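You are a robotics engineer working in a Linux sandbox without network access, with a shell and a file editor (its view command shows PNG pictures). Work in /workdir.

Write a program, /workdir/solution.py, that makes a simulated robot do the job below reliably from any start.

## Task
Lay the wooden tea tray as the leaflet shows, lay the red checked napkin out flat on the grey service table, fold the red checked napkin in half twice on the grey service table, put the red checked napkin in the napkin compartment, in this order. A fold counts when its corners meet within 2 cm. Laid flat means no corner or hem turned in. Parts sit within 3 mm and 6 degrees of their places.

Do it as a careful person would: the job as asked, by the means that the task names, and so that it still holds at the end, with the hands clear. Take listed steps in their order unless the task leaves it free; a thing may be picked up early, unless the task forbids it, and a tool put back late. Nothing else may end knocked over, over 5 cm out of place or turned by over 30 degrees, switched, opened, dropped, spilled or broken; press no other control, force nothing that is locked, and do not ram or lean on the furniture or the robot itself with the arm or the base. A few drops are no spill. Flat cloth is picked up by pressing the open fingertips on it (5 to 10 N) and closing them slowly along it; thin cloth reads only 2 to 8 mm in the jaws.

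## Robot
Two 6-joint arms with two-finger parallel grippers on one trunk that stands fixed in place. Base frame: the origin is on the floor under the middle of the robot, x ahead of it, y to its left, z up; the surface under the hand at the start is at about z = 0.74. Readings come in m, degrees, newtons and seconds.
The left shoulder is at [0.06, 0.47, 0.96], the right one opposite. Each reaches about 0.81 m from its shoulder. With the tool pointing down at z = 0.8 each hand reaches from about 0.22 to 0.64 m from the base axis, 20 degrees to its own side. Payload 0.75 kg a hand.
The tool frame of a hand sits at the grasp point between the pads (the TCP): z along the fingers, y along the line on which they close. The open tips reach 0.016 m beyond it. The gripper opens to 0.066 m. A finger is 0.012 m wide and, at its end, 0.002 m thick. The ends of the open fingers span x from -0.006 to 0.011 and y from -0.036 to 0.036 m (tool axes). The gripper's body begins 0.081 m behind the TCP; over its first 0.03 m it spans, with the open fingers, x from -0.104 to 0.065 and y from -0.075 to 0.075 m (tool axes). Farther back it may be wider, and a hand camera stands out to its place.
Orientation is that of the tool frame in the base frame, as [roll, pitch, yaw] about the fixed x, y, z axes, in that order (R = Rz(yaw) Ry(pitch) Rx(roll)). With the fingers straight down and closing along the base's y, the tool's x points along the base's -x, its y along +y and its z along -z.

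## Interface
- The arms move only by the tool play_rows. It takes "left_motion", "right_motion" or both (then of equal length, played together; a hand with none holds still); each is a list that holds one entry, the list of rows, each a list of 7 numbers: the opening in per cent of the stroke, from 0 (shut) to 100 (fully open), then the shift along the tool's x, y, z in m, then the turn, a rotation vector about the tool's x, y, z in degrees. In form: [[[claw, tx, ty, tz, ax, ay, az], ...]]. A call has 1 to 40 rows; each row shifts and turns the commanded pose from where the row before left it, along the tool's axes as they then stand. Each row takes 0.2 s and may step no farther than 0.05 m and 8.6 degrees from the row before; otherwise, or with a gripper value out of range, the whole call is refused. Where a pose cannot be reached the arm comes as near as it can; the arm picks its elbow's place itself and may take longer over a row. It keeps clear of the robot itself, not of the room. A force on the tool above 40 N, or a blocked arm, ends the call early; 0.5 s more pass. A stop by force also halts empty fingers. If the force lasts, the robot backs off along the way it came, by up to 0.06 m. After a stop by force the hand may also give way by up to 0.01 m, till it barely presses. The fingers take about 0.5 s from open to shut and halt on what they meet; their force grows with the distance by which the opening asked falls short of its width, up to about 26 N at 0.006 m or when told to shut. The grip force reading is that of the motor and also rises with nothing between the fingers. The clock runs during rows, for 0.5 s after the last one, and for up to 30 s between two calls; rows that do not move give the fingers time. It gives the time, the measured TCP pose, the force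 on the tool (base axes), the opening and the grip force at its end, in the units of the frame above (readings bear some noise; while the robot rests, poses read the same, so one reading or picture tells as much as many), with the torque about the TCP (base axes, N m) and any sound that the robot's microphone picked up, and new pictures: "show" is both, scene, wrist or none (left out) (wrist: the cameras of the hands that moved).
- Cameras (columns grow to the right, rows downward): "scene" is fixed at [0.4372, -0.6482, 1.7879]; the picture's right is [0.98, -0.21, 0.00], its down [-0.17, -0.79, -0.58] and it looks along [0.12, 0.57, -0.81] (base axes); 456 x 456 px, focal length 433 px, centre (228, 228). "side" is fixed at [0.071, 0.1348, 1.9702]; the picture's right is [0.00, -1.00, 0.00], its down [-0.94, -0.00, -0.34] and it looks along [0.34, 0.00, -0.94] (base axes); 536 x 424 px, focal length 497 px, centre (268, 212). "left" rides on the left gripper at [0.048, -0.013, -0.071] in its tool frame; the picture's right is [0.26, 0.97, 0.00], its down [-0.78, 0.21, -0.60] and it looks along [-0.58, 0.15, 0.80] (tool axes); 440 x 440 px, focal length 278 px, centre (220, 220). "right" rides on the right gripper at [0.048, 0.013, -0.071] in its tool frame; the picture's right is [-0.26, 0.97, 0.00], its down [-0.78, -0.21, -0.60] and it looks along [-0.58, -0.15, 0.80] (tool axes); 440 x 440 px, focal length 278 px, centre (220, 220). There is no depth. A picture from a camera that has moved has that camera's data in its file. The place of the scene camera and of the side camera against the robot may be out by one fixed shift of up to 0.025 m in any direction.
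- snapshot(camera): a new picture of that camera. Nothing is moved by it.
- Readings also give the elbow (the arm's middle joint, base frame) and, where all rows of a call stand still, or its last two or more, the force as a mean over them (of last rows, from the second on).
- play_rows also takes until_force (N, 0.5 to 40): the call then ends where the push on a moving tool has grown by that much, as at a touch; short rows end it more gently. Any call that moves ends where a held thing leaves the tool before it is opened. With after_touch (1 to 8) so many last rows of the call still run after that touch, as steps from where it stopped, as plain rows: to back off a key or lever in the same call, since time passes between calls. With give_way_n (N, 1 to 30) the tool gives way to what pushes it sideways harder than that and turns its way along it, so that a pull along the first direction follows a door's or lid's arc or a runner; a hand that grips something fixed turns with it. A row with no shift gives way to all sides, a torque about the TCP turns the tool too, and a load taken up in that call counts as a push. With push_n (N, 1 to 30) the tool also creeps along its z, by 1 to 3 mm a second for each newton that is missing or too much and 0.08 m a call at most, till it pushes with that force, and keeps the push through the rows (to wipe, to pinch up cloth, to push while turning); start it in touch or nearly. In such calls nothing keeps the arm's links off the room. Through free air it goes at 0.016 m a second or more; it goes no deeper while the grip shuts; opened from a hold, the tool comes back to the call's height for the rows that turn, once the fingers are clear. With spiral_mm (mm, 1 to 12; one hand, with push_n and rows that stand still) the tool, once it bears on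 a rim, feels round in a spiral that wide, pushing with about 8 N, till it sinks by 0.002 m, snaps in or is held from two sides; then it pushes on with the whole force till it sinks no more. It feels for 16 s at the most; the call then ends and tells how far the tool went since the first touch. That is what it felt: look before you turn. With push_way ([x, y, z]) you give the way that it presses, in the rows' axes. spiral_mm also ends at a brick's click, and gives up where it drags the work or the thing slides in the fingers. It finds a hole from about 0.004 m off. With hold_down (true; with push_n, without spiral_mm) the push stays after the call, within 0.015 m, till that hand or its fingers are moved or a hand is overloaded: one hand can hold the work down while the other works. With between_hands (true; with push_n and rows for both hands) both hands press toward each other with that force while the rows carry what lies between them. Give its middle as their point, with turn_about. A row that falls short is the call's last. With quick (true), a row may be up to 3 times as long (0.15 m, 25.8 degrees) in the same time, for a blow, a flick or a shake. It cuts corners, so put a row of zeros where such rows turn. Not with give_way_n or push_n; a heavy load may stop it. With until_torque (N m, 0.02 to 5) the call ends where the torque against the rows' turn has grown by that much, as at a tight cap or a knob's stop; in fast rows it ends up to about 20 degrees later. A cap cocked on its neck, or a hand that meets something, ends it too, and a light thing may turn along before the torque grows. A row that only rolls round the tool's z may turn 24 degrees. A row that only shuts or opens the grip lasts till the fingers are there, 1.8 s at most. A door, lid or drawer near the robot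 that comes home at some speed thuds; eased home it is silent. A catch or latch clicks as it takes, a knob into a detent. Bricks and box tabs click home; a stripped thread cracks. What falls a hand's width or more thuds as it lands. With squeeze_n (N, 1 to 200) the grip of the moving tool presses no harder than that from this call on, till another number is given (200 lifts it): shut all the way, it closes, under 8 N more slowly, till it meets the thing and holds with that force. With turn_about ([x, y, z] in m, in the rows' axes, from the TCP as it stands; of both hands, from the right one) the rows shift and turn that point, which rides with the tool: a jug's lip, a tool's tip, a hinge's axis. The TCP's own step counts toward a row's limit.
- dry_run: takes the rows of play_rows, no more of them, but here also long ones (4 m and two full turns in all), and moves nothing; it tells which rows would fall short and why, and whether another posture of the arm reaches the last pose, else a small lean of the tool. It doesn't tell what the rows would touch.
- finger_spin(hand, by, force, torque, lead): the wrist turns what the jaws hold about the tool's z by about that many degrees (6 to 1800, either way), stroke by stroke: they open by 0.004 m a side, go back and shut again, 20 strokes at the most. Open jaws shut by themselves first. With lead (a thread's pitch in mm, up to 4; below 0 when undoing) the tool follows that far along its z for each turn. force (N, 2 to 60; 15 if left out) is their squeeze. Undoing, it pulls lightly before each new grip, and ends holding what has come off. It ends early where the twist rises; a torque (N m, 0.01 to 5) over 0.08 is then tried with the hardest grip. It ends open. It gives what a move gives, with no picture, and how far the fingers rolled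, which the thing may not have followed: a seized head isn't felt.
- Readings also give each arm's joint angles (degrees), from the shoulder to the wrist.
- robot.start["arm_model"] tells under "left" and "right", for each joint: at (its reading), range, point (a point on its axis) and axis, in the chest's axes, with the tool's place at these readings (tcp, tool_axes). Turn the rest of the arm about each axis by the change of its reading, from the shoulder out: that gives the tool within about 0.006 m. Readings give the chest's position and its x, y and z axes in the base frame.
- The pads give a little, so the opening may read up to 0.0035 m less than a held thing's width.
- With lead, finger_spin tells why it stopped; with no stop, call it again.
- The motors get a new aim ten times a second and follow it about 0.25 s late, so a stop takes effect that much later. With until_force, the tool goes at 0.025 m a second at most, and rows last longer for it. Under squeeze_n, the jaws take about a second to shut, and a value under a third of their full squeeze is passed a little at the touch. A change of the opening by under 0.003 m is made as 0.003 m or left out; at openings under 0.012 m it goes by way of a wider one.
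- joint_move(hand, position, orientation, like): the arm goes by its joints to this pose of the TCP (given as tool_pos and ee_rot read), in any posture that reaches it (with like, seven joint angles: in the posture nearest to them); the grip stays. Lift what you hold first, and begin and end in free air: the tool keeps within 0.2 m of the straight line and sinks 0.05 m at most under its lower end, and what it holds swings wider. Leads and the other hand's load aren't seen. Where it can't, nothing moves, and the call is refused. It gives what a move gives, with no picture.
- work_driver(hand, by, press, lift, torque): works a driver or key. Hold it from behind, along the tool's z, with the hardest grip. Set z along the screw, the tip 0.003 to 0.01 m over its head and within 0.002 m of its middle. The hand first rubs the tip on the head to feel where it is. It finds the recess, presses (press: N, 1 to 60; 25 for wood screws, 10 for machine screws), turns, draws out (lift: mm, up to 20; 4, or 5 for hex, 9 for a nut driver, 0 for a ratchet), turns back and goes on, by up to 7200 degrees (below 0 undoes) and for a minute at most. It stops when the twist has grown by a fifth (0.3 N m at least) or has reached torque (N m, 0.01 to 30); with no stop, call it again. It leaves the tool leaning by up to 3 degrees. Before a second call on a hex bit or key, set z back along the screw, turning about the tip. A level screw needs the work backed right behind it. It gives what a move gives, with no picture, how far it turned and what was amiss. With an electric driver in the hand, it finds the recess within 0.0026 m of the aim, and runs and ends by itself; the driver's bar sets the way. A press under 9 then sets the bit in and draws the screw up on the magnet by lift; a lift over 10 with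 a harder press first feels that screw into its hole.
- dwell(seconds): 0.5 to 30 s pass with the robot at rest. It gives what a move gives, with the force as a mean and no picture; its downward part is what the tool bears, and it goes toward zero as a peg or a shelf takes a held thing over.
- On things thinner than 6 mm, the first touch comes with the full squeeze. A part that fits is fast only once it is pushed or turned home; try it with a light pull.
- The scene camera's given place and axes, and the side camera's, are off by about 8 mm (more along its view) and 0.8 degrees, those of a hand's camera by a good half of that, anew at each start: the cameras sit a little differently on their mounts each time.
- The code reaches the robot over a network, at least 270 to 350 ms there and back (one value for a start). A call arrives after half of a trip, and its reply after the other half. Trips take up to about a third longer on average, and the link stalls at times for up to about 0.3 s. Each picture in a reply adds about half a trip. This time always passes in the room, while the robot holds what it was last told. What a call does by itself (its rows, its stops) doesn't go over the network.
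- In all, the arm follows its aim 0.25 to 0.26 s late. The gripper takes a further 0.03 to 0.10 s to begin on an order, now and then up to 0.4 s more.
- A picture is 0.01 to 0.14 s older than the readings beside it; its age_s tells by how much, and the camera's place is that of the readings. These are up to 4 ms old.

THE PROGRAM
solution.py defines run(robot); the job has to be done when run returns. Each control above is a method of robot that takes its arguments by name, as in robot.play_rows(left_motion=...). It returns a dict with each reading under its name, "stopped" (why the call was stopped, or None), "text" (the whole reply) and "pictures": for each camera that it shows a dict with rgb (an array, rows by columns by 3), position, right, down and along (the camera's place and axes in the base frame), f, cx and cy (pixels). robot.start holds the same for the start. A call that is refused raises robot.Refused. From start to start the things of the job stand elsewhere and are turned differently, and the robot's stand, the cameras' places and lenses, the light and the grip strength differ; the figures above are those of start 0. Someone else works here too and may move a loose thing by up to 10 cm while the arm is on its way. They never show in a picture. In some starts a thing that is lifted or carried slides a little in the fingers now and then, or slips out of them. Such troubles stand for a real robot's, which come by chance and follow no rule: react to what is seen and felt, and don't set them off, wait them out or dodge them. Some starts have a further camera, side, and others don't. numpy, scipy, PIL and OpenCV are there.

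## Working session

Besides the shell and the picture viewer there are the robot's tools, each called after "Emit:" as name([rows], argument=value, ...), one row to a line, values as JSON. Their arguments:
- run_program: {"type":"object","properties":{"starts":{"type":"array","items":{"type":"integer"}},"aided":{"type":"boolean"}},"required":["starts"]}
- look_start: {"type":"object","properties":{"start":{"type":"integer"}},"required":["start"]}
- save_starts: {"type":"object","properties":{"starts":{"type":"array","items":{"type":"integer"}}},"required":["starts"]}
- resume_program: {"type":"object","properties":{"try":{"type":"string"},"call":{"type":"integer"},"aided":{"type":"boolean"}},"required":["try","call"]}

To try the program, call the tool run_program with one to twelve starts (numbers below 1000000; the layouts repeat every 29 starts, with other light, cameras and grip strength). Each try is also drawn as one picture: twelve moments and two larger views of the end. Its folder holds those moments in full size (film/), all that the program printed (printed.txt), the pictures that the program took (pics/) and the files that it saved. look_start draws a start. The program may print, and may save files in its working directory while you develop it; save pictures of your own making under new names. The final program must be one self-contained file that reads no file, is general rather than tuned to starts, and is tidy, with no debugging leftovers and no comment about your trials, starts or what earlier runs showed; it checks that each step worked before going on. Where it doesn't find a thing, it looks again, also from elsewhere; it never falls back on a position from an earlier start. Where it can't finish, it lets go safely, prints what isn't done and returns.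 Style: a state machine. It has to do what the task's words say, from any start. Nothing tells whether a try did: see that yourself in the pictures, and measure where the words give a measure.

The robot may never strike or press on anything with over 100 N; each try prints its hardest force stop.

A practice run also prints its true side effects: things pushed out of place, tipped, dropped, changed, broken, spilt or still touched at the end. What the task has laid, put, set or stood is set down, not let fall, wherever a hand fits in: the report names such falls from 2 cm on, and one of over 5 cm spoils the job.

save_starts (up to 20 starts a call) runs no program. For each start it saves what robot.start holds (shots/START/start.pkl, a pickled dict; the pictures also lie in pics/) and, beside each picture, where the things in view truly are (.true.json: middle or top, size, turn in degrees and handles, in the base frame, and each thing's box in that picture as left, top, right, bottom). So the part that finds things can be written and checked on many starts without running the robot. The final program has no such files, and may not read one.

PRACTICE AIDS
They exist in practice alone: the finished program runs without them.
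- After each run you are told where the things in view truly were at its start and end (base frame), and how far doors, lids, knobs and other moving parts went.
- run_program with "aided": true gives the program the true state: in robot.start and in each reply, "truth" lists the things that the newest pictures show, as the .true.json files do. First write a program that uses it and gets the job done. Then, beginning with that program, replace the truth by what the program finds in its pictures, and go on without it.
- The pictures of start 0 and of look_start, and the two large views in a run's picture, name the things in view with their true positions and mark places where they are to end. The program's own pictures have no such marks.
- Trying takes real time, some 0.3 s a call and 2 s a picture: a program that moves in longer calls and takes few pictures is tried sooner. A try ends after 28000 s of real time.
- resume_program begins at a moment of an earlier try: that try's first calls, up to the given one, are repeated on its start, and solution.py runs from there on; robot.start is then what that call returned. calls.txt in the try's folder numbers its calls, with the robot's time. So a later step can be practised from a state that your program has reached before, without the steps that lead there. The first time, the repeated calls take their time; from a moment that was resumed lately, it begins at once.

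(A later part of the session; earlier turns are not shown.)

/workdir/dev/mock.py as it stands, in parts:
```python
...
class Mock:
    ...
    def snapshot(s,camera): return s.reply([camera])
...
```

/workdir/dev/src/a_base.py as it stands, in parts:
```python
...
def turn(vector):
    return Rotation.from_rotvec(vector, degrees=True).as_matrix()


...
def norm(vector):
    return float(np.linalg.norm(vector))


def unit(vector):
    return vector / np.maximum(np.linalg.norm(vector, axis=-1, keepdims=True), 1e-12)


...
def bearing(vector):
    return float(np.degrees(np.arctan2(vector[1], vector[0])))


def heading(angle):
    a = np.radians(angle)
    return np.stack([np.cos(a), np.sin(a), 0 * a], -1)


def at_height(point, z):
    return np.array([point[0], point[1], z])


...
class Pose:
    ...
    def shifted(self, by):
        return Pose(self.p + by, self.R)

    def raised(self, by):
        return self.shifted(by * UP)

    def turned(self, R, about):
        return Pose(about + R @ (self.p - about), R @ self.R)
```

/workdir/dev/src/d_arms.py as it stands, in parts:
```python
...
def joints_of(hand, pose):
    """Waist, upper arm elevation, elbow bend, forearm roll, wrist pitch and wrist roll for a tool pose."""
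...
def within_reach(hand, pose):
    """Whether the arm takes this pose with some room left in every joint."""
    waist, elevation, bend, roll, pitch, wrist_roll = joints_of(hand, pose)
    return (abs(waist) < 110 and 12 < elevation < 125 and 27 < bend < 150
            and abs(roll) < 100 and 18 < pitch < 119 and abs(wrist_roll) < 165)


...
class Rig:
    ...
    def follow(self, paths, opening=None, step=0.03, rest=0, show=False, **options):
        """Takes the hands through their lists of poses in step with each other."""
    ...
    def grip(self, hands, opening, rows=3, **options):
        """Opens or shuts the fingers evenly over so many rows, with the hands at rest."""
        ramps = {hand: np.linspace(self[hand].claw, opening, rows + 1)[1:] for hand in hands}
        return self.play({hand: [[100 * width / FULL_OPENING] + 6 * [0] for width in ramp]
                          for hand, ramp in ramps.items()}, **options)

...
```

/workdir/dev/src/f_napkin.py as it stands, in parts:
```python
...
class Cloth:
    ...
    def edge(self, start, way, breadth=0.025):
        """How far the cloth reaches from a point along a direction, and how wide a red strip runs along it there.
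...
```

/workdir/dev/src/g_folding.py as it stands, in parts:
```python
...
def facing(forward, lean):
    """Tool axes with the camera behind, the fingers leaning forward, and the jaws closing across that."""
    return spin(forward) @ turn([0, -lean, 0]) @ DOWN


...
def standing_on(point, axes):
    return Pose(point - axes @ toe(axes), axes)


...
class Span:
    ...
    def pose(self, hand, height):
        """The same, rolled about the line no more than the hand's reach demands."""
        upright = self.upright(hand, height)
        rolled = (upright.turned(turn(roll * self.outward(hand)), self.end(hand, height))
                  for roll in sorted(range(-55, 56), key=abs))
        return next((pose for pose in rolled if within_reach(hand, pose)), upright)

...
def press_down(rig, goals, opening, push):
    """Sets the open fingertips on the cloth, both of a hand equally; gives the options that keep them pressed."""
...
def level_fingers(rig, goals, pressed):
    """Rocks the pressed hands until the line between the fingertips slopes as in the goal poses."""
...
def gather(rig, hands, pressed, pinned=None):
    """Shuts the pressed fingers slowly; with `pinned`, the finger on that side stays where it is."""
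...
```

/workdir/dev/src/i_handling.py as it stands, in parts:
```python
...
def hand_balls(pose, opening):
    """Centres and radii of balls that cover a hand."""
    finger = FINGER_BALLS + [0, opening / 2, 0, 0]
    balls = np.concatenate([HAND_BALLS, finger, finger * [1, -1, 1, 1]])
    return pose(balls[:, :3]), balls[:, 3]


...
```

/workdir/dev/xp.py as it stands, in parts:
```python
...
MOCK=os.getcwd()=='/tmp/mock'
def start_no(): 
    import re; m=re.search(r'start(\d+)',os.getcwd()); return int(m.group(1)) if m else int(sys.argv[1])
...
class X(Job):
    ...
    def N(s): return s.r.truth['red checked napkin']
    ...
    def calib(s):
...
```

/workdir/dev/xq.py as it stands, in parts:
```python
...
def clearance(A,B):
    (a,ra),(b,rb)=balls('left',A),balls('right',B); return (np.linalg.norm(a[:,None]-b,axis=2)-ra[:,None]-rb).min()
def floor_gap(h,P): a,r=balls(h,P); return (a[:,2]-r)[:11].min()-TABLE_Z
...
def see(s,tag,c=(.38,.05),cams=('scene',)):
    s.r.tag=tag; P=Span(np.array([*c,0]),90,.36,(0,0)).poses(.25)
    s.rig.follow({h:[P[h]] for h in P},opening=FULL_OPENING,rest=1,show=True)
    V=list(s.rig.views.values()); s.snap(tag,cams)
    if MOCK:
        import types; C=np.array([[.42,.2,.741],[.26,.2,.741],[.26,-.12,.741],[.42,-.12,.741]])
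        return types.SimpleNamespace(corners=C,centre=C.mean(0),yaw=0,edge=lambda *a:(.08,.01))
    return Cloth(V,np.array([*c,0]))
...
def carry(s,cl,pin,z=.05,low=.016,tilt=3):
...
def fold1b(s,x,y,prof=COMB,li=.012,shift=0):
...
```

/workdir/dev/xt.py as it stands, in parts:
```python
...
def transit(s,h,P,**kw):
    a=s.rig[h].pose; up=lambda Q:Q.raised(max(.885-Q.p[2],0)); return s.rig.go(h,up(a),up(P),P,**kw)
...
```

```bash
cd /workdir/dev; cat xt.py ../solution.py shw.py show.py zoom.py calls.py
```

```text
"""tea set with truth, and the flip"""
from xq import *
NAMES={POT:'small steel teapot',INFUSER:'tea infuser',LID:'teapot lid',CUP:'clay cup'}
SURVEY=[([.36,.28],.34,0),([.40,.50],.34,0),([.62,.30],.34,0),([.62,.48],.34,0)]
MOVED={}
def tpose(s,p):
    if p in MOVED: return MOVED[p]
    t=s.r.truth[NAMES[p]]; return Pose(np.array([*t['centre'][:2],t['foot_top_z'][0]]),spin(t['yaw']))
def transit(s,h,P,**kw):
    a=s.rig[h].pose; up=lambda Q:Q.raised(max(.885-Q.p[2],0)); return s.rig.go(h,up(a),up(P),P,**kw)
def tell(s,p,tag,goal):
    t=s.r.truth[NAMES[p]]; P=tpose(s,p); print('  ',tag,np.round((P.p-goal.p)*1000,1),'yaw %.0f'%wrap(t['yaw']-bearing(goal.R[:,0])),'tilt',t['tilt'],'fresh' if NAMES[p] in s.r.fresh else 'stale')
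def err(s,h,G): return np.round((s.rig[h].pose(TIP)-G(TIP))*1000,1)
def move(s,h,p,goal,keep,W,above=0):
    rig=s.rig; arm=rig[h]; T=lambda t:setattr(s.r,'tag',f'{h} {p.name} {t}')
    for k in range(4):
        src=tpose(s,p); T('far'); transit(s,h,viewpoint(arm,src([0,0,p.height]),.21,0,0),opening=FULL_OPENING,rest=1,show=True)
        src=tpose(s,p); take,put=plan_grip(h,p,src,goal,W,keep)
        T('near'); transit(s,h,Pose(src([0,0,p.height])-take.R@(TIP+[0,0,.035]),take.R),rest=1,show=True)
        if norm(tpose(s,p).p-src.p)<.004: break
        print('   MOVED',k,np.round((tpose(s,p).p-src.p)*1000))
    T('down'); top=p.height-p.grip_height+.008
    rig.go(h,take.raised(top+.008),opening=p.opening,step=.015); rig.settle({h:take.raised(top)},.001,3); st=rig.go(h,take,step=.008,rest=1,show=True); e0=err(s,h,take)
    rig.settle({h:take},.001,2); e1=err(s,h,take); 
    T('grip'); rig.grip([h],max(p.width+.002,.0125),2); rig.grip([h],0,1,show=True); held=arm.pose.inverse()@src
    print(h,p.name,'lean %.0f'%np.degrees(np.arccos(-take.R[2,2])),'down',e0,e1,'shut',err(s,h,take),'w',arm.opening,arm.squeeze,st or ''); tell(s,p,'gripped',src)
    T('lift'); P=arm.pose; st=rig.go(h,take.raised(.015),step=.008,rest=1,show=True); tell(s,p,'lifted w%.4f'%arm.opening,arm.pose@held)
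    want=(put@take.inverse()@src); want=Pose(goal.p,goal.R if keep else want.R); put=want@held.inverse()
    def floor(f):
        d=np.abs(s.tray.inverse()(f)[:2])-TRAY_HALF; return .04 if d.max()<p.radius+.012 else .015
    route=low_route(h,p,held,take,put,W,floor); T('carry'); st=rig.go(h,*route,put.raised(max(route[-1].p[2]-put.p[2],0)),step=.025,rest=1,show=True)
    if st: print('   STOP',st[:100])
    tell(s,p,'carried w%.4f'%arm.opening,arm.pose@held)
    T('set'); es=[]
    if p is INFUSER and h=='right': rig.settle({h:put.raised(.062)},.001,3); es.append(err(s,h,put))
    hover=put.raised(above+(.012 if p is LID and h=='right' else .005)); rig.go(h,hover,step=.012,rest=1); es.append(err(s,h,put))
    for k in range(4 if h=='right' else 0):
        if norm(level(arm.pose(TIP)-hover(TIP)))<.0005: break
        rig.go(h,hover,rest=1); es.append(err(s,h,put))
    st=rig.go(h,put.raised(above-.002),step=.004,rest=1,show=True); es.append(err(s,h,put)); print('   set',*es,'F',arm.force,st or ''); tell(s,p,'set',want)
    T('open'); rig.grip([h],min(p.width+.014,FULL_OPENING),2); rig.go(h,arm.pose.raised(top+.006),step=.01,rest=0)
    T('after'); rig.go(h,Pose(want([0,0,p.height])-put.R@(TIP+[0,0,.045]),put.R),opening=FULL_OPENING,rest=1,show=True); tell(s,p,'AFTER',want)
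    if MOCK: MOVED[p]=want
def tea(s):
    rig=s.rig; s.r.tag='survey parts'
    for c,d,roll in SURVEY: transit(s,'left',viewpoint(rig['left'],np.array([*c,.77]),d,0,roll),opening=FULL_OPENING,rest=1,show=True)
    tray=Pose(at_height(s.r.truth['wooden tea tray']['centre'],TABLE_Z)) if 'wooden tea tray' in s.r.truth else s.tray
    for p in PARTS:
        W={q:tpose(s,q) for q in PARTS if q is not p and not(q is not POT and PARTS.index(q)<PARTS.index(p))}
        move(s,'left',p,Pose(np.array([s.tray.p[0]-.08,.03,.741])),False,W); transit(s,'left',PARKED['left'])
        goal=s.tray@Pose(p.place,spin(-90))
        if p in(INFUSER,LID): goal=Pose(tpose(s,POT).p+(p.place-POT.place),goal.R)
        move(s,'right',p,goal,p is POT,W,.013 if p is INFUSER else 0)
        s.r.tag=f'check {p.name}'; transit(s,'right',viewpoint(rig['right'],goal([0,0,p.height/2]),.2,0,0),rest=1,show=True)
        if p is not CUP: transit(s,'right',PARKED['right'])
    transit(s,'right',PARKED['right'])
def two_layers(s,edge,n,w=.06,nudge=.015,inset=.006,push=10,lean=10,drop=.002):
    """edge: point on the lower layer's edge; n: inward"""
    rig=s.rig; h='right'; R=facing(bearing(n)-90,lean); ax=np.cross(UP,n)
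    inner=at_height(edge+(inset+w)*n,TABLE_Z+.001); flat=standing_on(inner-w/2*n,R); A=flat.turned(turn(3*ax),inner); G=flat.turned(turn(-np.degrees(drop/w)*ax),inner)
    transit(s,h,A.raised(.04).shifted(-nudge*n),opening=w,rest=1,show=True); pressed=press_down(rig,{h:A.shifted(-nudge*n)},w,3); log=[]
    off=lambda:(rig[h].pose(toe(R))-flat(toe(R)))@n
    log.append(off())
    for k in range(2):
        if off()<-.003: rig.go(h,rig[h].pose.shifted((-off()-.001)*n),step=.005,rest=1,**pressed); log.append(off())
    s.r.snapshot(camera=h); C=s.C(); E=(C[1]-C[2])@n
    P=rig[h].pose; pressed['push_n']=push
    rig.go(h,P.turned(G.R@P.R.T,P(toe(R))+w/2*n),rest=1,**pressed); log.append(off()); level_fingers(rig,{h:G},pressed); log.append(off())
    d=rig[h].pose.R.T@n; ws=np.linspace(w,w-nudge,5)
    rig.play({h:[[100*b/FULL_OPENING,*(-d*(a-b)/2),0,0,0] for a,b in zip(ws,ws[1:])]},show=True,**pressed); log.append(off()+nudge/2); C=s.C(); E2=(C[1]-C[2])@n
    gather(rig,[h],pressed,n); p1=rig[h].pose(toe(R)); w1=rig[h].opening
    rig.go(h,standing_on(at_height(p1,TABLE_Z+.025),R),opening=0,step=.01,rest=1,show=True); C=s.C()
    print('  two',np.round(np.array(log)*1000,1),'E %.0f %.0f'%(E*1000,E2*1000),'w %.1f %.1f'%(w1*1000,rig[h].opening*1000),'z',np.round((C[[1,2],2]-.74)*1000),'in',round((p1-edge)@n*1000))
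    return p1,C[[1,2],2].min()>.753
def corners(s,tag,cam='scene'):
    s.r.tag=tag; s.r.snapshot(camera=cam); C=s.C(); d=np.linalg.norm(C[:,None]-C,axis=2)*1000; B=s.rig['right'].pose(TIP)
    print('C',tag,'c3',np.round(C[3,:2],3),*[','.join(map(str,p)) for p in np.round((C-C[3])[:3]*1000).astype(int)],'| max',round(d.max()),'top',s.N()['top_z'],'hand',np.round((B-C[3])*1000),'w',*[round(s.rig[h].opening*1e4) for h in HANDS])
def flip(s,short=.035,far=.014,jaws='y',**kw):
    rig=s.rig; s.r.tag='F1 done'; cl=see(s,'F1 done',(.36,.17),('scene',)); transit(s,'left',PARKED['left']); rel(s,'F1 done')
    for k in range(3):
        C=s.C(); C[:,2]=TABLE_Z
        if MOCK: C=np.array([[.27,.36,.74],[.27,.05,.74],[.27,.045,.74],[.27,.36,.74]])
        n=unit(C[[0,3]].mean(0)-C[[1,2]].mean(0)); e=np.cross(n,UP); s.r.tag='pair'
        base=C[2]+e*(max(0,(C[1]-C[2])@e)+.011); p1,ok=two_layers(s,base,n,**kw)
        if ok or MOCK: break
        back=standing_on(at_height(p1-.012*n,TABLE_Z+.008),rig['right'].pose.R); rig.go('right',back,step=.015); rig.grip(['right'],.035,1)
        rig.go('right',back.shifted(-.015*n).raised(.012),back.shifted(-.02*n).raised(.10),step=.02,show=True)
    else: return
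    inward=(p1-base)@n; f=bearing(e)
    depth=cl.edge(p1-.01*n+.03*e,e,.012)[0]+.03 if not MOCK else .15
    span=Span(None,0,0,(8,33),(True,False)).through(at_height(p1+(depth-far)*e-(inward-.03)*n,TABLE_Z),at_height(p1,TABLE_Z))
    a=next((a for a in(8,6,4,2) if within_reach('left',replace(span,leans=(a,0)).upright('left'))),0); span.leans=(a,41-a)
    R1=facing(f,41-a); rig.go('right',standing_on(at_height(p1,TABLE_Z+.008),R1),step=.01)
    G=standing_on(span.end('left'),facing(f,-a)); print('  M lean',a,'len',round(span.length*1000),'clear',round(1000*clearance(G,rig['right'].pose)),'reach',within_reach('left',G),within_reach('right',rig['right'].pose))
    s.r.tag='M'; transit(s,'left',G.raised(.08).shifted(.02*e),opening=.045); rig.go('left',G.raised(.04),rest=1,show=True)
    pressed=press_down(rig,{'left':G},.045,7); gather(rig,['left'],pressed); pm=rig['left'].pose(toe(G.R))
    span=span.through(at_height(pm,TABLE_Z),at_height(rig['right'].pose(toe(R1)),TABLE_Z)); span.centre[2]=0
    s.r.tag='up'; rig.follow({h:[span.pose(h,.03)] for h in HANDS},opening=0,step=.008,rest=1,show=True); print('  held',[rig[h].opening for h in HANDS])
    X=span.centre[0]; at=lambda y,b=None:replace(span,centre=np.array([X,y,0]),bearing=span.bearing-f)
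    s.r.tag='drag'; st=rig.follow({h:[at(y).pose(h,z) for y,z in((.03,.07),(-.04,.12),(-.085,.15))] for h in HANDS},step=.02,rest=1,show=True); corners(s,'drag')
    C=s.C(); L=C[[0,3]].mean(0); X+=(L[0]-at_height(base,0)[0])*.5; ye=L[1]-short-(inward-.05) if not MOCK else .1; K=[at(ye-d).poses(z) for d,z in((.135,.135),(.075,.11),(.035,.065),(.01,.025),(0,.01))]
    print('  clear',[round(1000*clearance(k['left'],k['right'])) for k in K],'reach',[all(within_reach(h,k[h]) for h in HANDS) for k in K],'ye %.3f'%ye,st or '')
    s.r.tag='flip'; st=rig.follow({h:[k[h] for k in K] for h in HANDS},step=.015,rest=1,show=True); corners(s,'low')
    s.r.tag='open'; rig.grip(HANDS,.03,2,show=True); corners(s,'open')
    rig.follow({h:[K[-1][h].shifted(a*np.array([0,1,0])+u*UP) for a,u in((.02,.004),(.04,.008),(.05,.03),(.03,.13))] for h in HANDS},step=.012)
    cl=see(s,'F2 done',(X+.01,.04),()); corners(s,'F2 done'); return cl
import sys; sys.path.insert(0,'/workdir/dev')
from harness import wrap as hwrap
from xt import *
def main(robot):
    s=X(robot); s.calib(); rig=s.rig; k=start_no()
    tea(s)
    fold1b(s,max(.42,s.tray.p[0]-.208+.175),.205 if s.tray.p[0]<.46 else .235)
    cl=flip(s,nudge=(.012,.016)[k%2],w=(.055,.06)[k%2],inset=(.005,.007)[k//2%2],push=(10,13)[k//4%2])
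    if cl: carry(s,cl,.018)
    print('done')
run=hwrap(main)
"""shw.py RUN "cam:tag#k,..." crop starts"""
import sys
from common import *
run,tags,cr=sys.argv[1:4]; ims=[]; lab=[]; tags=tags.split(','); cx,cy,h,out=map(float,cr.split(','))
for s in sys.argv[4:]:
    L=readlog(f'{run}_start{s}')
    for t in tags:
        c,t=t.split(':'); k=-1
        if '#' in t: t,k=t.split('#'); k=int(k)
        es=[e for e in L if e['tag']==t and c in e['pictures']]
        if not es: ims.append(np.zeros((10,10,3),np.uint8)); lab.append(''); continue
        im=crop(es[min(k,len(es)-1)]['pictures'][c]['rgb'],np.array([cx,cy]),h,out/2/h)[0]
        ims.append(np.clip(im*(105/max(im.mean(),30))**.8,0,255).astype(np.uint8)); lab.append(f'{s} {t}')
sheet(ims,len(tags) if len(tags)>3 else 6,'/workdir/view/a.png',lab)
"""show.py RUN cam tag1,tag2 starts... : sheet of snapshots"""
import sys
from common import *
run,cam,tags=sys.argv[1:4]; ims=[]; lab=[]; tags=tags.split(',')
for s in sys.argv[4:]:
    L=readlog(f'{run}_start{s}')
    for t in tags:
        c=cam
        if ':' in t: c,t=t.split(':')
        k=-1
        if '#' in t: t,k=t.split('#'); k=int(k)
        es=[e for e in L if e['tag']==t and c in e['pictures']]
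        if not es: ims.append(np.zeros((10,10,3),np.uint8)); lab.append(''); continue
        p=es[min(k,len(es)-1)]['pictures'][c]
        if c=='side': im=ortho(p,.17,.66,-.19,.39,.745,.0018)
        elif c=='scene':
            u=proj(p,[.42,.07,.8]); d=np.linalg.norm(p['position']-[.42,.07,.8]); h=p['f']*.27/d; im=crop(p['rgb'],u,h,150/h)[0]
        else: im=cv2.resize(p['rgb'],(300,300),interpolation=cv2.INTER_AREA)
        ims.append(np.clip(im*(110/max(im.mean(),40))**.7,0,255).astype(np.uint8)); lab.append(f'{s} {t}')
sheet(ims,len(tags) if len(tags)>2 else 4 if len(tags)==2 else 5,'/workdir/view/a.png',lab)
"""zoom.py RUN tags starts: ortho crops round the napkin from the wrist cameras"""
import sys
from common import *
from lib import *
run,tags=sys.argv[1:3]; ims=[]; lab=[]; tags=tags.split(',')
for s in sys.argv[3:]:
    L=readlog(f'{run}_start{s}'); truths(L); rig=rig_of(L,globals())
    for t in tags:
        h,t=t.split(':'); es=[e for e in L if e['tag']==t and h in e['pictures']]
        if not es: ims.append(np.zeros((9,9,3),np.uint8)); lab.append(''); continue
        e=es[-1]; rig[h].read(e); v=rig[h].view(e['pictures'][h]); N=e['T']['red checked napkin']; C=np.array(N['own_corners']); c=np.array(N['centre'])
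        P=Plan(c[:2]-.125,c[:2]+.125,.00085,c[2]-.003); im=np.dstack([P.laid(v,v.rgb[...,k].astype(np.float32)) for k in range(3)])
        im=np.clip(im*(115/im.mean())**.8,0,255).astype(np.uint8)
        for k,col in enumerate([(255,255,0),(0,255,0),(0,255,255),(80,80,255)]): dots(im,P.cells(v.on_plane(v.project(C[k]),P.low[2]))[::-1],col,3)
        ims.append(im[::-1,::-1]); lab.append(f'{s} {t}')
        if h=='left' or t=='C done': print(s,t,np.round((C-C.mean(0))*1000).astype(int).tolist())
sheet(ims,6,'/workdir/view/a.png',lab)
import sys
from common import *
from lib import *
run,h,tags=sys.argv[1:4]; L=readlog(run); rig=rig_of(L,globals()); a=rig[h]; prev=None
for e in L:
    if h+'_tool_pos' not in e: continue
    a.read(e); P=a.pose; j=np.array(e[h+'_joint angles'])
    if any(t in e['tag'] for t in tags.split(',')) and h+'_motion' in e['kw']:
        rows=np.array(e['kw'][h+'_motion'][0]); Q=prev
        for r in rows: Q=Q@Pose(r[1:4],turn(r[4:]))
        print(e['n'],e['tag'][-14:],len(rows),'cmd',np.round((Q(TIP)-prev(TIP))*1000,1),'got',np.round((P(TIP)-prev(TIP))*1000,1),'tip',np.round(P(TIP),4),'w%.1f'%(a.opening*1000),'F',np.round(a.force),'j',np.round(j[[0,1,3,4,5,6]]),{k:v for k,v in e['kw'].items() if k=='push_n'} or '',(e['stopped'] or '')[:40],[l[:100] for l in e['text'].split('\n') if 'short' in l or 'reach' in l][:1] or '')
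    prev=P
```

```bash
cd /workdir/dev; cat > f2search.py <<'E'
from xq import *
def plat(h,P):
    c,r=hand_balls(P,0.0); d=np.hypot(np.maximum(c[:,0]-PLATFORM_FRONT,0),np.maximum(c[:,2]-PLATFORM_TOP,0)); return (d-r).min()
def options(h,pt,f,flipcam,leans,rolls):
    out=[]
    for l in leans:
        R=facing(f+180,-l) if flipcam else facing(f,l)
        for r in rolls:
            P=standing_on(pt,R).turned(turn(r*heading(f)),pt)
            if within_reach(h,P) and joints_of(h,P)[2]>32 and plat(h,P)>.012 and floor_gap(h,P)>.012: out.append((l,r,P))
    return out
def best(A,B):
    c=sorted(((a[0]**2+b[0]**2+.3*(a[1]**2+b[1]**2),i,j) for i,a in enumerate(A) for j,b in enumerate(B)))
    for _,i,j in c[:3000]:
        k=clearance(A[i][2],B[j][2])
        if k>.012: return 'L%d,%d R%d,%d'%(*A[i][:2],*B[j][:2])
    return 'none(%d,%d)'%(len(A),len(B))
LE=range(-20,41,5); RO=range(-50,51,5)
for flipcam in (0,1):
  for X0,YR,b in ((.29,-.02,90),(.29,-.05,90),(.31,-.02,90),(.33,-.02,96),(.33,.0,100)):
    n=heading(b); e=heading(b-90); C=np.array([X0,YR,.74]); print('cam in' if flipcam else 'cam out',X0,YR,b)
    M=C+.15*e; K=C+.011*e
    print('  M alone',[o[0] for o in options('left',M+.02*n,b-90,0,LE,[0])],[o[0] for o in options('left',M+.05*n,b-90,0,LE,[0])],'corner alone',[o[0] for o in options('right',K+.055*n,b-90,flipcam,LE,[0])])
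    print('  corner pinch',best(options('left',M+.05*n+.005*UP,b-90,0,LE,RO),options('right',K+.05*n,b-90,flipcam,LE,[0])))
    for y,z in((-.085,.15),(0,.13),(.1,.01),(.14,.01),(.18,.01)):
        d=(y-YR)*n+z*UP; print('  at',y,z,best(options('left',M+d,b-90,0,LE,RO),options('right',K+d,b-90,flipcam,LE,RO)),end=';')
    print()
E
time python3 f2search.py 0
```

```text
cam out 0.29 -0.02 90
  M alone [15, 20, 25, 30, 35, 40] [5, 10, 15, 20, 25, 30, 35, 40] corner alone [-10, -5, 0, 5, 10, 15, 20, 25, 30, 35]
  corner pinch L0,-20 R15,0
  at -0.085 0.15 L5,-35 R0,10;  at 0 0.13 L0,-15 R5,15;  at 0.1 0.01 L0,-15 R5,15;  at 0.14 0.01 L0,-5 R5,25;  at 0.18 0.01 L0,-5 R0,35;
cam out 0.29 -0.05 90
  M alone [25, 30, 35, 40] [15, 20, 25, 30, 35, 40] corner alone [-20, -15, -10, -5, 0, 5, 10, 15, 20, 25, 30, 35]
  corner pinch L0,-20 R15,0
  at -0.085 0.15 L5,-35 R0,10;  at 0 0.13 L0,-15 R5,15;  at 0.1 0.01 L0,-15 R5,15;  at 0.14 0.01 L0,-5 R5,25;  at 0.18 0.01 L0,-5 R0,35;
cam out 0.31 -0.02 90
  M alone [20, 25, 30, 35, 40] [10, 15, 20, 25, 30, 35, 40] corner alone [-5, 0, 5, 10, 15, 20, 25, 30, 35, 40]
  corner pinch L0,-20 R15,0
  at -0.085 0.15 L5,-40 R0,5;  at 0 0.13 L0,-20 R5,10;  at 0.1 0.01 L0,-15 R5,15;  at 0.14 0.01 L0,-5 R5,25;  at 0.18 0.01 L0,0 R10,35;
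cam out 0.33 -0.02 96
  M alone [20, 25, 30, 35, 40] [10, 15, 20, 25, 30, 35, 40] corner alone [0, 5, 10, 15, 20, 25, 30, 35, 40]
  corner pinch L0,-20 R15,0
  at -0.085 0.15 L5,-40 R0,5;  at 0 0.13 L0,-20 R5,10;  at 0.1 0.01 L0,-15 R5,15;  at 0.14 0.01 L0,-5 R5,25;  at 0.18 0.01 L0,0 R10,35;
cam out 0.33 0.0 100
  M alone [10, 15, 20, 25, 30, 35, 40] [-5, 0, 5, 10, 15, 20, 25, 30, 35, 40] corner alone [10, 15, 20, 25, 30, 35, 40]
  corner pinch L0,-20 R15,0
  at -0.085 0.15 L5,-35 R0,10;  at 0 0.13 L0,-15 R5,15;  at 0.1 0.01 L0,-15 R5,15;  at 0.14 0.01 L0,-5 R5,25;  at 0.18 0.01 L0,0 R10,35;
cam in 0.29 -0.02 90
  M alone [15, 20, 25, 30, 35, 40] [5, 10, 15, 20, 25, 30, 35, 40] corner alone [-15, -10, -5, 0]
  corner pinch L-5,-10 R0,0
  at -0.085 0.15 L10,-30 R0,0;  at 0 0.13 L0,-15 R0,5;  at 0.1 0.01 L0,-5 R5,10;  at 0.14 0.01 L0,0 R5,20;  at 0.18 0.01 L0,0 R0,35;
cam in 0.29 -0.05 90
  M alone [25, 30, 35, 40] [15, 20, 25, 30, 35, 40] corner alone [-20, -15, -10, -5, 0]
  corner pinch L-5,-15 R0,0
  at -0.085 0.15 L10,-30 R0,0;  at 0 0.13 L0,-15 R0,5;  at 0.1 0.01 L0,-5 R5,10;  at 0.14 0.01 L0,0 R5,20;  at 0.18 0.01 L0,0 R0,35;
cam in 0.31 -0.02 90
  M alone [20, 25, 30, 35, 40] [10, 15, 20, 25, 30, 35, 40] corner alone [-5, 0, 5, 10]
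  corner pinch L-5,-10 R0,0
  at -0.085 0.15 L10,-35 R0,0;  at 0 0.13 L0,-20 R0,0;  at 0.1 0.01 L0,-5 R0,15;  at 0.14 0.01 L0,0 R0,25;  at 0.18 0.01 L0,0 R5,35;
cam in 0.33 -0.02 96
  M alone [20, 25, 30, 35, 40] [10, 15, 20, 25, 30, 35, 40] corner alone [-5, 0, 5, 10, 15, 20]
  corner pinch L-5,-10 R0,0
  at -0.085 0.15 L10,-35 R0,0;  at 0 0.13 L0,-20 R0,0;  at 0.1 0.01 L0,-5 R0,15;  at 0.14 0.01 L0,0 R5,25;  at 0.18 0.01 L0,0 R10,35;
cam in 0.33 0.0 100
  M alone [10, 15, 20, 25, 30, 35, 40] [-5, 0, 5, 10, 15, 20, 25, 30, 35, 40] corner alone [5, 10, 15, 20]
  corner pinch L-5,0 R5,0
  at -0.085 0.15 L5,-35 R0,0;  at 0 0.13 L0,-15 R0,5;  at 0.1 0.01 L0,-5 R0,15;  at 0.14 0.01 L0,0 R5,25;  at 0.18 0.01 L0,0 R10,35;
real	0m5.928s
user	0m5.993s
sys	0m0.044s
```

```bash
cd /workdir/runs; for d in 012* 013* 014* 015*; do grep -H "^R .*\(F2\|C\) done\|^C F2 done" $d/out.txt | sed 's/\/out.txt//' ; done | head -50
```

```text
014_start15:R F2 done -17,3 7,-12 7,-3 -7,3 | max 27 top 0.769
014_start15:R C done -28,-23 4,-3 6,-2 -6,1 | max 42 top 0.771
014_start17:R F2 done -128,-4 -99,-2 16,-38 -16,38 | max 148 top 0.771
014_start17:R C done -99,-59 -89,-49 17,5 -17,-5 | max 133 top 0.781
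014_start25:R F2 done 10,20 19,1 -28,0 27,0 | max 55 top 0.769
014_start25:R C done 1,-6 29,9 -20,-8 20,8 | max 52 top 0.773
014_start38:R F2 done -28,-3 -4,-16 1,-2 -1,2 | max 29 top 0.773
014_start38:R C done -35,-19 -4,-13 1,-1 -1,1 | max 40 top 0.77
014_start44:R F2 done -34,3 -11,-13 9,3 -9,-3 | max 42 top 0.766
014_start44:R C done -32,2 -8,-1 9,1 -9,-1 | max 41 top 0.77
014_start46:R F2 done -18,-7 -12,-25 -2,1 2,-1 | max 28 top 0.772
014_start46:R C done -23,-17 -15,-21 -3,0 3,0 | max 30 top 0.773
014_start50:R F2 done -13,4 -1,-9 1,-2 -1,2 | max 18 top 0.761
014_start50:R C done -14,4 3,-5 1,-2 -1,2 | max 18 top 0.766
014_start54:R F2 done -19,-4 4,-12 6,-2 -6,2 | max 25 top 0.761
014_start54:R C done -31,-19 3,-11 6,-1 -6,1 | max 42 top 0.768
014_start9:R F2 done -15,1 -6,-25 4,10 -4,-10 | max 36 top 0.773
014_start9:R C done -24,-23 -3,-22 3,13 -3,-14 | max 45 top 0.768
```

```bash
cd /workdir/dev; cat > xf.py <<'E'
"""the flip, second go"""
from xq import *
from xt import transit
SIDE={'left':-1,'right':1}
def plat(P):
    c,r=hand_balls(P,0.0); d=np.hypot(np.maximum(c[:,0]-PLATFORM_FRONT,0),np.maximum(c[:,2]-PLATFORM_TOP,0)); return (d-r).min()
def okay(h,P): return within_reach(h,P) and joints_of(h,P)[2]>32 and plat(P)>.012
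def hold(h,pt,f,lean,roll):
    R=facing(f,lean)
    for r in range(roll,56):
        P=Pose(pt-R@TIP,R).turned(turn(SIDE[h]*r*heading(f)),pt)
        if okay(h,P): return P
    print('  NOHOLD',h,pt); return Pose(pt-R@TIP,R).turned(turn(SIDE[h]*max(roll,40)*heading(f)),pt)
def clr(s,h,P): o=s.rig['left' if h=='right' else 'right'].pose; return round(1000*(clearance(P,o) if h=='left' else clearance(o,P)))
def edge_pinch(s,h,edge,n,w0,w,inset,push,lean,drop=.002,tilt=8,show=True):
    rig=s.rig; ax=np.cross(UP,n); centre=at_height(edge+(inset+w/2)*n,TABLE_Z+.001)
    for lean in range(lean,45):
        R=facing(bearing(n)-90,lean); flat=standing_on(centre,R); A=flat.turned(turn(tilt*(w0<w)*ax),centre+w0/2*n); G=flat.turned(turn(-np.degrees(drop/w)*ax),centre+w/2*n)
        if all(okay(h,P) for P in(A,G,G.shifted(w0/2*n),A.raised(.04))): break
    else: print('  NOLEAN')
    off=lambda:round((rig[h].pose(toe(R))-centre)@n*1000,1); log=[]; c=clr(s,h,A); st=[]
    transit(s,h,A.raised(.04),opening=w0,rest=1,show=show)
    if w0<w:
        pressed=press_down(rig,{h:A},w0,3); log.append(off()); st.append(rig.grip([h],w,4,**pressed)); log.append(off())
        P=rig[h].pose; pressed['push_n']=push
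        st.append(rig.go(h,P.turned(G.R@P.R.T,P(toe(R))+w/2*P.R[:,1]*np.sign(P.R[:,1]@n)),rest=1,**pressed)); level_fingers(rig,{h:G},pressed)
    else: pressed=press_down(rig,{h:G},w,push)
    log.append(off()); 
    if show: s.r.snapshot(camera=h)
    C=s.C(); E=(C[1]-C[2])@n; E2=(rig[h].pose(toe(R))-C[2])@n-w/2
    gather(rig,[h],pressed,n*w0/w); p1=rig[h].pose(toe(R)); w1=rig[h].opening; log.append(off()-w0*500)
    print('  pinch',h,'lean',lean,'clr',c,np.array(log),'E %.0f outer %.0f'%(E*1000,E2*1000),'w %.1f'%(w1*1000),*[x[:40] for x in st if x],(s.r.log[-1]['stopped'] or '')[:40])
    return at_height(rig[h].pose(TIP),TABLE_Z),lean
def corners(s,tag,cam='scene',h=None):
    s.r.tag=tag; s.r.snapshot(camera=cam); C=s.C(); d=np.linalg.norm(C[:,None]-C,axis=2)*1000
    print('C',tag,'c3',np.round(C[3,:2],3),*[','.join(map(str,p)) for p in np.round((C-C[3])[:3]*1000).astype(int)],'| max',round(d.max()),'top',s.N()['top_z'],*(['hand',np.round((s.rig[h].pose(TIP)-C[3])*1000),'w',*[round(s.rig[h].opening*1e4) for h in HANDS]] if h else []))
def flip2(s,near,w0,w,inset,push=10,ye=.13,low=.010,rise=.004,rolls=(30,10),mw=.045):
    rig=s.rig; far=HANDS[near=='left']; cl=see(s,'F1 done',(.37,.1),('scene',)); C=s.C()
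    print('F1',np.round((C[0]-C[3])*1000),np.round((C[1]-C[2])*1000),'c2',C[2])
    for h in HANDS: transit(s,h,hold(h,np.array([.36,-.2*SIDE[h]+.03,.93]),0,0,10))
    C[:,2]=TABLE_Z
    if MOCK: C=np.array([[.30,.26,.74],[.30,-.05,.74],[.30,-.055,.74],[.30,.26,.74]])
    n=unit(C[[0,3]].mean(0)-C[[1,2]].mean(0)); e=np.cross(n,UP); f=bearing(e); K=C[[1,2]].mean(0)
    depth=cl.edge(K+.035*n+.03*e,e,.012)[0]+.03 if not MOCK else .165
    M=K+(depth-.016)*e; M=M-n*(cl.edge(M-.01*e+.06*n,-n,.008)[0]-.06 if not MOCK else 0)
    s.r.tag='M'; pm,lm=edge_pinch(s,far,M,n,mw,mw,.002,7,0,0)
    roll=dict(zip(HANDS,rolls)); lean={far:0,near:8}
    rig.go(far,hold(far,pm+.012*UP,f,lm,0),hold(far,pm+.012*UP,f,0,30),opening=0,rest=1); print('  M w',rig[far].opening,'depth',round(depth*1000))
    for k in range(3):
        s.r.tag='pair'; s.r.snapshot(camera='scene'); C=s.C()
        if MOCK: C=np.array([[.30,.26,.74],[.30,-.05,.74],[.30,-.055,.74],[.30,.26,.74]])
        base=C[2]+e*(max(0,(C[1]-C[2])@e)+.012)+n*min(0,(C[1]-C[2])@n)
        pk,lk=edge_pinch(s,near,base,n,w0,w,inset,push,12)
        rig.go(near,hold(near,pk+.028*UP,f,lk,0),opening=0,step=.01,rest=1,show=True); D=s.C(); ok=D[[1,2],2].min()>.755
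        print('  lifted w',rig[near].opening,*[np.round((D[i]-rig[near].pose(TIP))*1000) for i in(1,2)],'left end',np.round((D[0]-D[3])*1000)[:2],ok)
        if ok or MOCK: break
        back=hold(near,pk-.005*n+.009*UP,f,lk,0); rig.go(near,back,step=.015); rig.grip([near],.025,1)
        rig.go(near,back.shifted(-.05*n).raised(.004),back.shifted(-.05*n).raised(.10),step=.02,show=True)
    else: rig.grip(HANDS,.03,1); return
    T=(pk-C[[1,2]].mean(0))@n; side=(pk-C[[1,2]].mean(0))@e; gap=pm-pk; gap=gap-.003*e
    def at(p,z,f=f): return {h:hold(h,at_height(p+(h==far)*gap,TABLE_Z+z),f,lean[h],roll[h]) for h in HANDS}
    def run(K,tag,**kw):
        s.r.tag=tag; st=rig.follow({h:[k[h] for k in K] for h in HANDS},rest=1,show=True,**kw); c=min(clearance(k['left'],k['right']) for k in K)
        if st or c<.012: print('  !',tag,round(c*1000),(st or '')[:80])
    L=C[[0,3]].mean(0); drag=max(L[1]-T-ye,0); P=pk-drag*n
    run([at(pk,.03),at(pk-drag/2*n+.01*n,.09),at(P+.075*n,.15)],'up',step=.02); corners(s,'up',h=near)
    C=s.C() if not MOCK else C-drag*n; end=C[[0,3]].mean(0)-T*n+side*e
    run([at(end-d*n,z) for d,z in((.11,.13),(.06,.095),(.025,.05),(.006,.02),(0,low))],'flip',step=.015); corners(s,'low',h=near)
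    K=at(end,low); s.r.tag='open'; wo=.022
    K={h:P.shifted(wo/2*P.R[:,1]*np.sign(P.R[2,1])) for h,P in K.items()}
    run([K],'open',opening=wo)
    run([{h:K[h].shifted(a*n+u*UP) for h in HANDS} for a,u in((T+.005,rise),(T+.02,.03),(T,.13))],'out',step=.012)
    cl=see(s,'F2 done',(.38,.08),()); corners(s,'F2 done'); return cl
E
cat > ../solution.py <<'E'
import sys; sys.path.insert(0,'/workdir/dev')
from harness import wrap as hwrap
from xf import *
V={9:('right',.024,.05,.005),17:('left',.024,.05,.005),21:('right',.045,.045,.002),25:('left',.045,.045,.002),37:('right',.0125,.04,.005),38:('left',.0125,.04,.005),
   44:('right',.024,.05,.005),46:('left',.024,.05,.005),50:('right',.045,.045,.002),54:('left',.045,.045,.002),63:('right',.032,.06,.006),70:('left',.032,.06,.006)}
def main(robot):
    s=X(robot); s.calib(); rig=s.rig; k=start_no(); v=V[k]; print(v)
    fold1b(s,.44,.125 if v[0]=='right' else .105)
    cl=flip2(s,*v,ye=.14 if v[0]=='right' else .10)
    if cl: carry(s,cl,.018)
    print('done')
run=hwrap(main)
E
for k in 9 17; do python3 mock.py $k; cat /tmp/mock/out.txt | cut -c1-200 | grep -v "^start\|^F1 done\|^F2 done"; done
```

```text
done | real 1
calls 60 time 132.20000000000002
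('right', 0.024, 0.05, 0.005)
R F1 low sep 277 w 20 20 | 198,208 -113,126 -38,-188 275,-105 | max (323, 323)
F1 [-314.  -75.    0.] [-314.  -74.    0.] c2 [ 0.631 -0.052  0.741]
  pinch left lean 27 clr 87 [ 0.5 -2.1] E -74 outer 2 w 2.0 
  M w 0.002 depth 165
  pinch right lean 12 clr 17 [-2.9 -2.9  2.1  1. ] E -74 outer 4 w 2.0 
  lifted w 0.002 [  -4. -122.  -46.] [310. -48. -46.] left end [-314.  -75.] False
C up c3 [0.55  0.261] -314,-75,0 -233,-387,0 81,-313,0 | max 461 top 0.742 hand [-230. -278.  147.] w 20 20
C low c3 [0.55  0.261] -314,-75,0 -233,-387,0 81,-313,0 | max 461 top 0.742 hand [-233. -125.   -6.] w 20 20
C F2 done c3 [0.55  0.261] -314,-75,0 -233,-387,0 81,-313,0 | max 461 top 0.742
  down r z-2.5 r3.1 w45.0 f0 F-0 | 
  press r z-2.5 r3.1 w45.0 f0 F-0 | 
  shut r z-2.2 r3.1 w2.0 f0 F-0 | 
  lifted r z43.4 r1.6 w2.0 f0 F-0 | 
R C done -355,81 -274,-230 40,-156 -40,156 | max 461 top 0.742
done
done | real 1
calls 61 time 137.79999999999998
('left', 0.024, 0.05, 0.005)
R F1 low sep 288 w 20 20 | 263,235 -50,154 26,-160 338,-78 | max (323, 324)
F1 [-314.  -74.   -1.] [-315.  -74.    0.] c2 [ 0.604 -0.014  0.741]
  pinch right lean 13 clr 186 [-3.4 -5.5] E -74 outer -40 w 2.0 
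  M w 0.002 depth 165
  pinch left lean 12 clr 14 [ 3.   3.  -0.1 -0.9] E -74 outer -36 w 2.0 
  lifted w 0.002 [-31. -72. -40.] [284.   2. -40.] left end [-314.  -74.] False
  NOHOLD left [ 0.318 -0.014  0.77 ]
C up c3 [0.523 0.299] -314,-74,-1 -234,-387,0 81,-313,0 | max 462 top 0.742 hand [-204. -361.  150.] w 20 20
  NOHOLD left [0.318 0.094 0.76 ]
  NOHOLD left [0.318 0.1   0.75 ]
C low c3 [0.523 0.299] -314,-74,-1 -234,-387,0 81,-313,0 | max 462 top 0.742 hand [-211. -192.   -6.] w 20 20
  NOHOLD left [0.318 0.1   0.75 ]
C F2 done c3 [0.523 0.299] -314,-74,-1 -234,-387,0 81,-313,0 | max 462 top 0.742
  down r z-2.7 r3.0 w45.0 f0 F0 | 
  press r z-2.7 r3.0 w45.0 f0 F0 | 
  shut r z-2.7 r3.1 w2.0 f0 F0 | 
  lifted r z43.6 r1.7 w2.0 f0 F0 | 
R C done -355,83 -274,-230 40,-156 -40,156 | max 462 top 0.742
done
```

```bash
cd /workdir/dev; sed -i 's/    for r in range(roll,56):/    for r in sorted(range(-20,56),key=lambda r:abs(r-roll)):/' xf.py; python3 mock.py 17; grep "NOH\|!" /tmp/mock/out.txt; python3 mock.py 9; grep "NOH\|!" /tmp/mock/out.txt
```

```text
done | real 1
calls 61 time 136.99999999999997
done | real 1
calls 60 time 132.20000000000002
```

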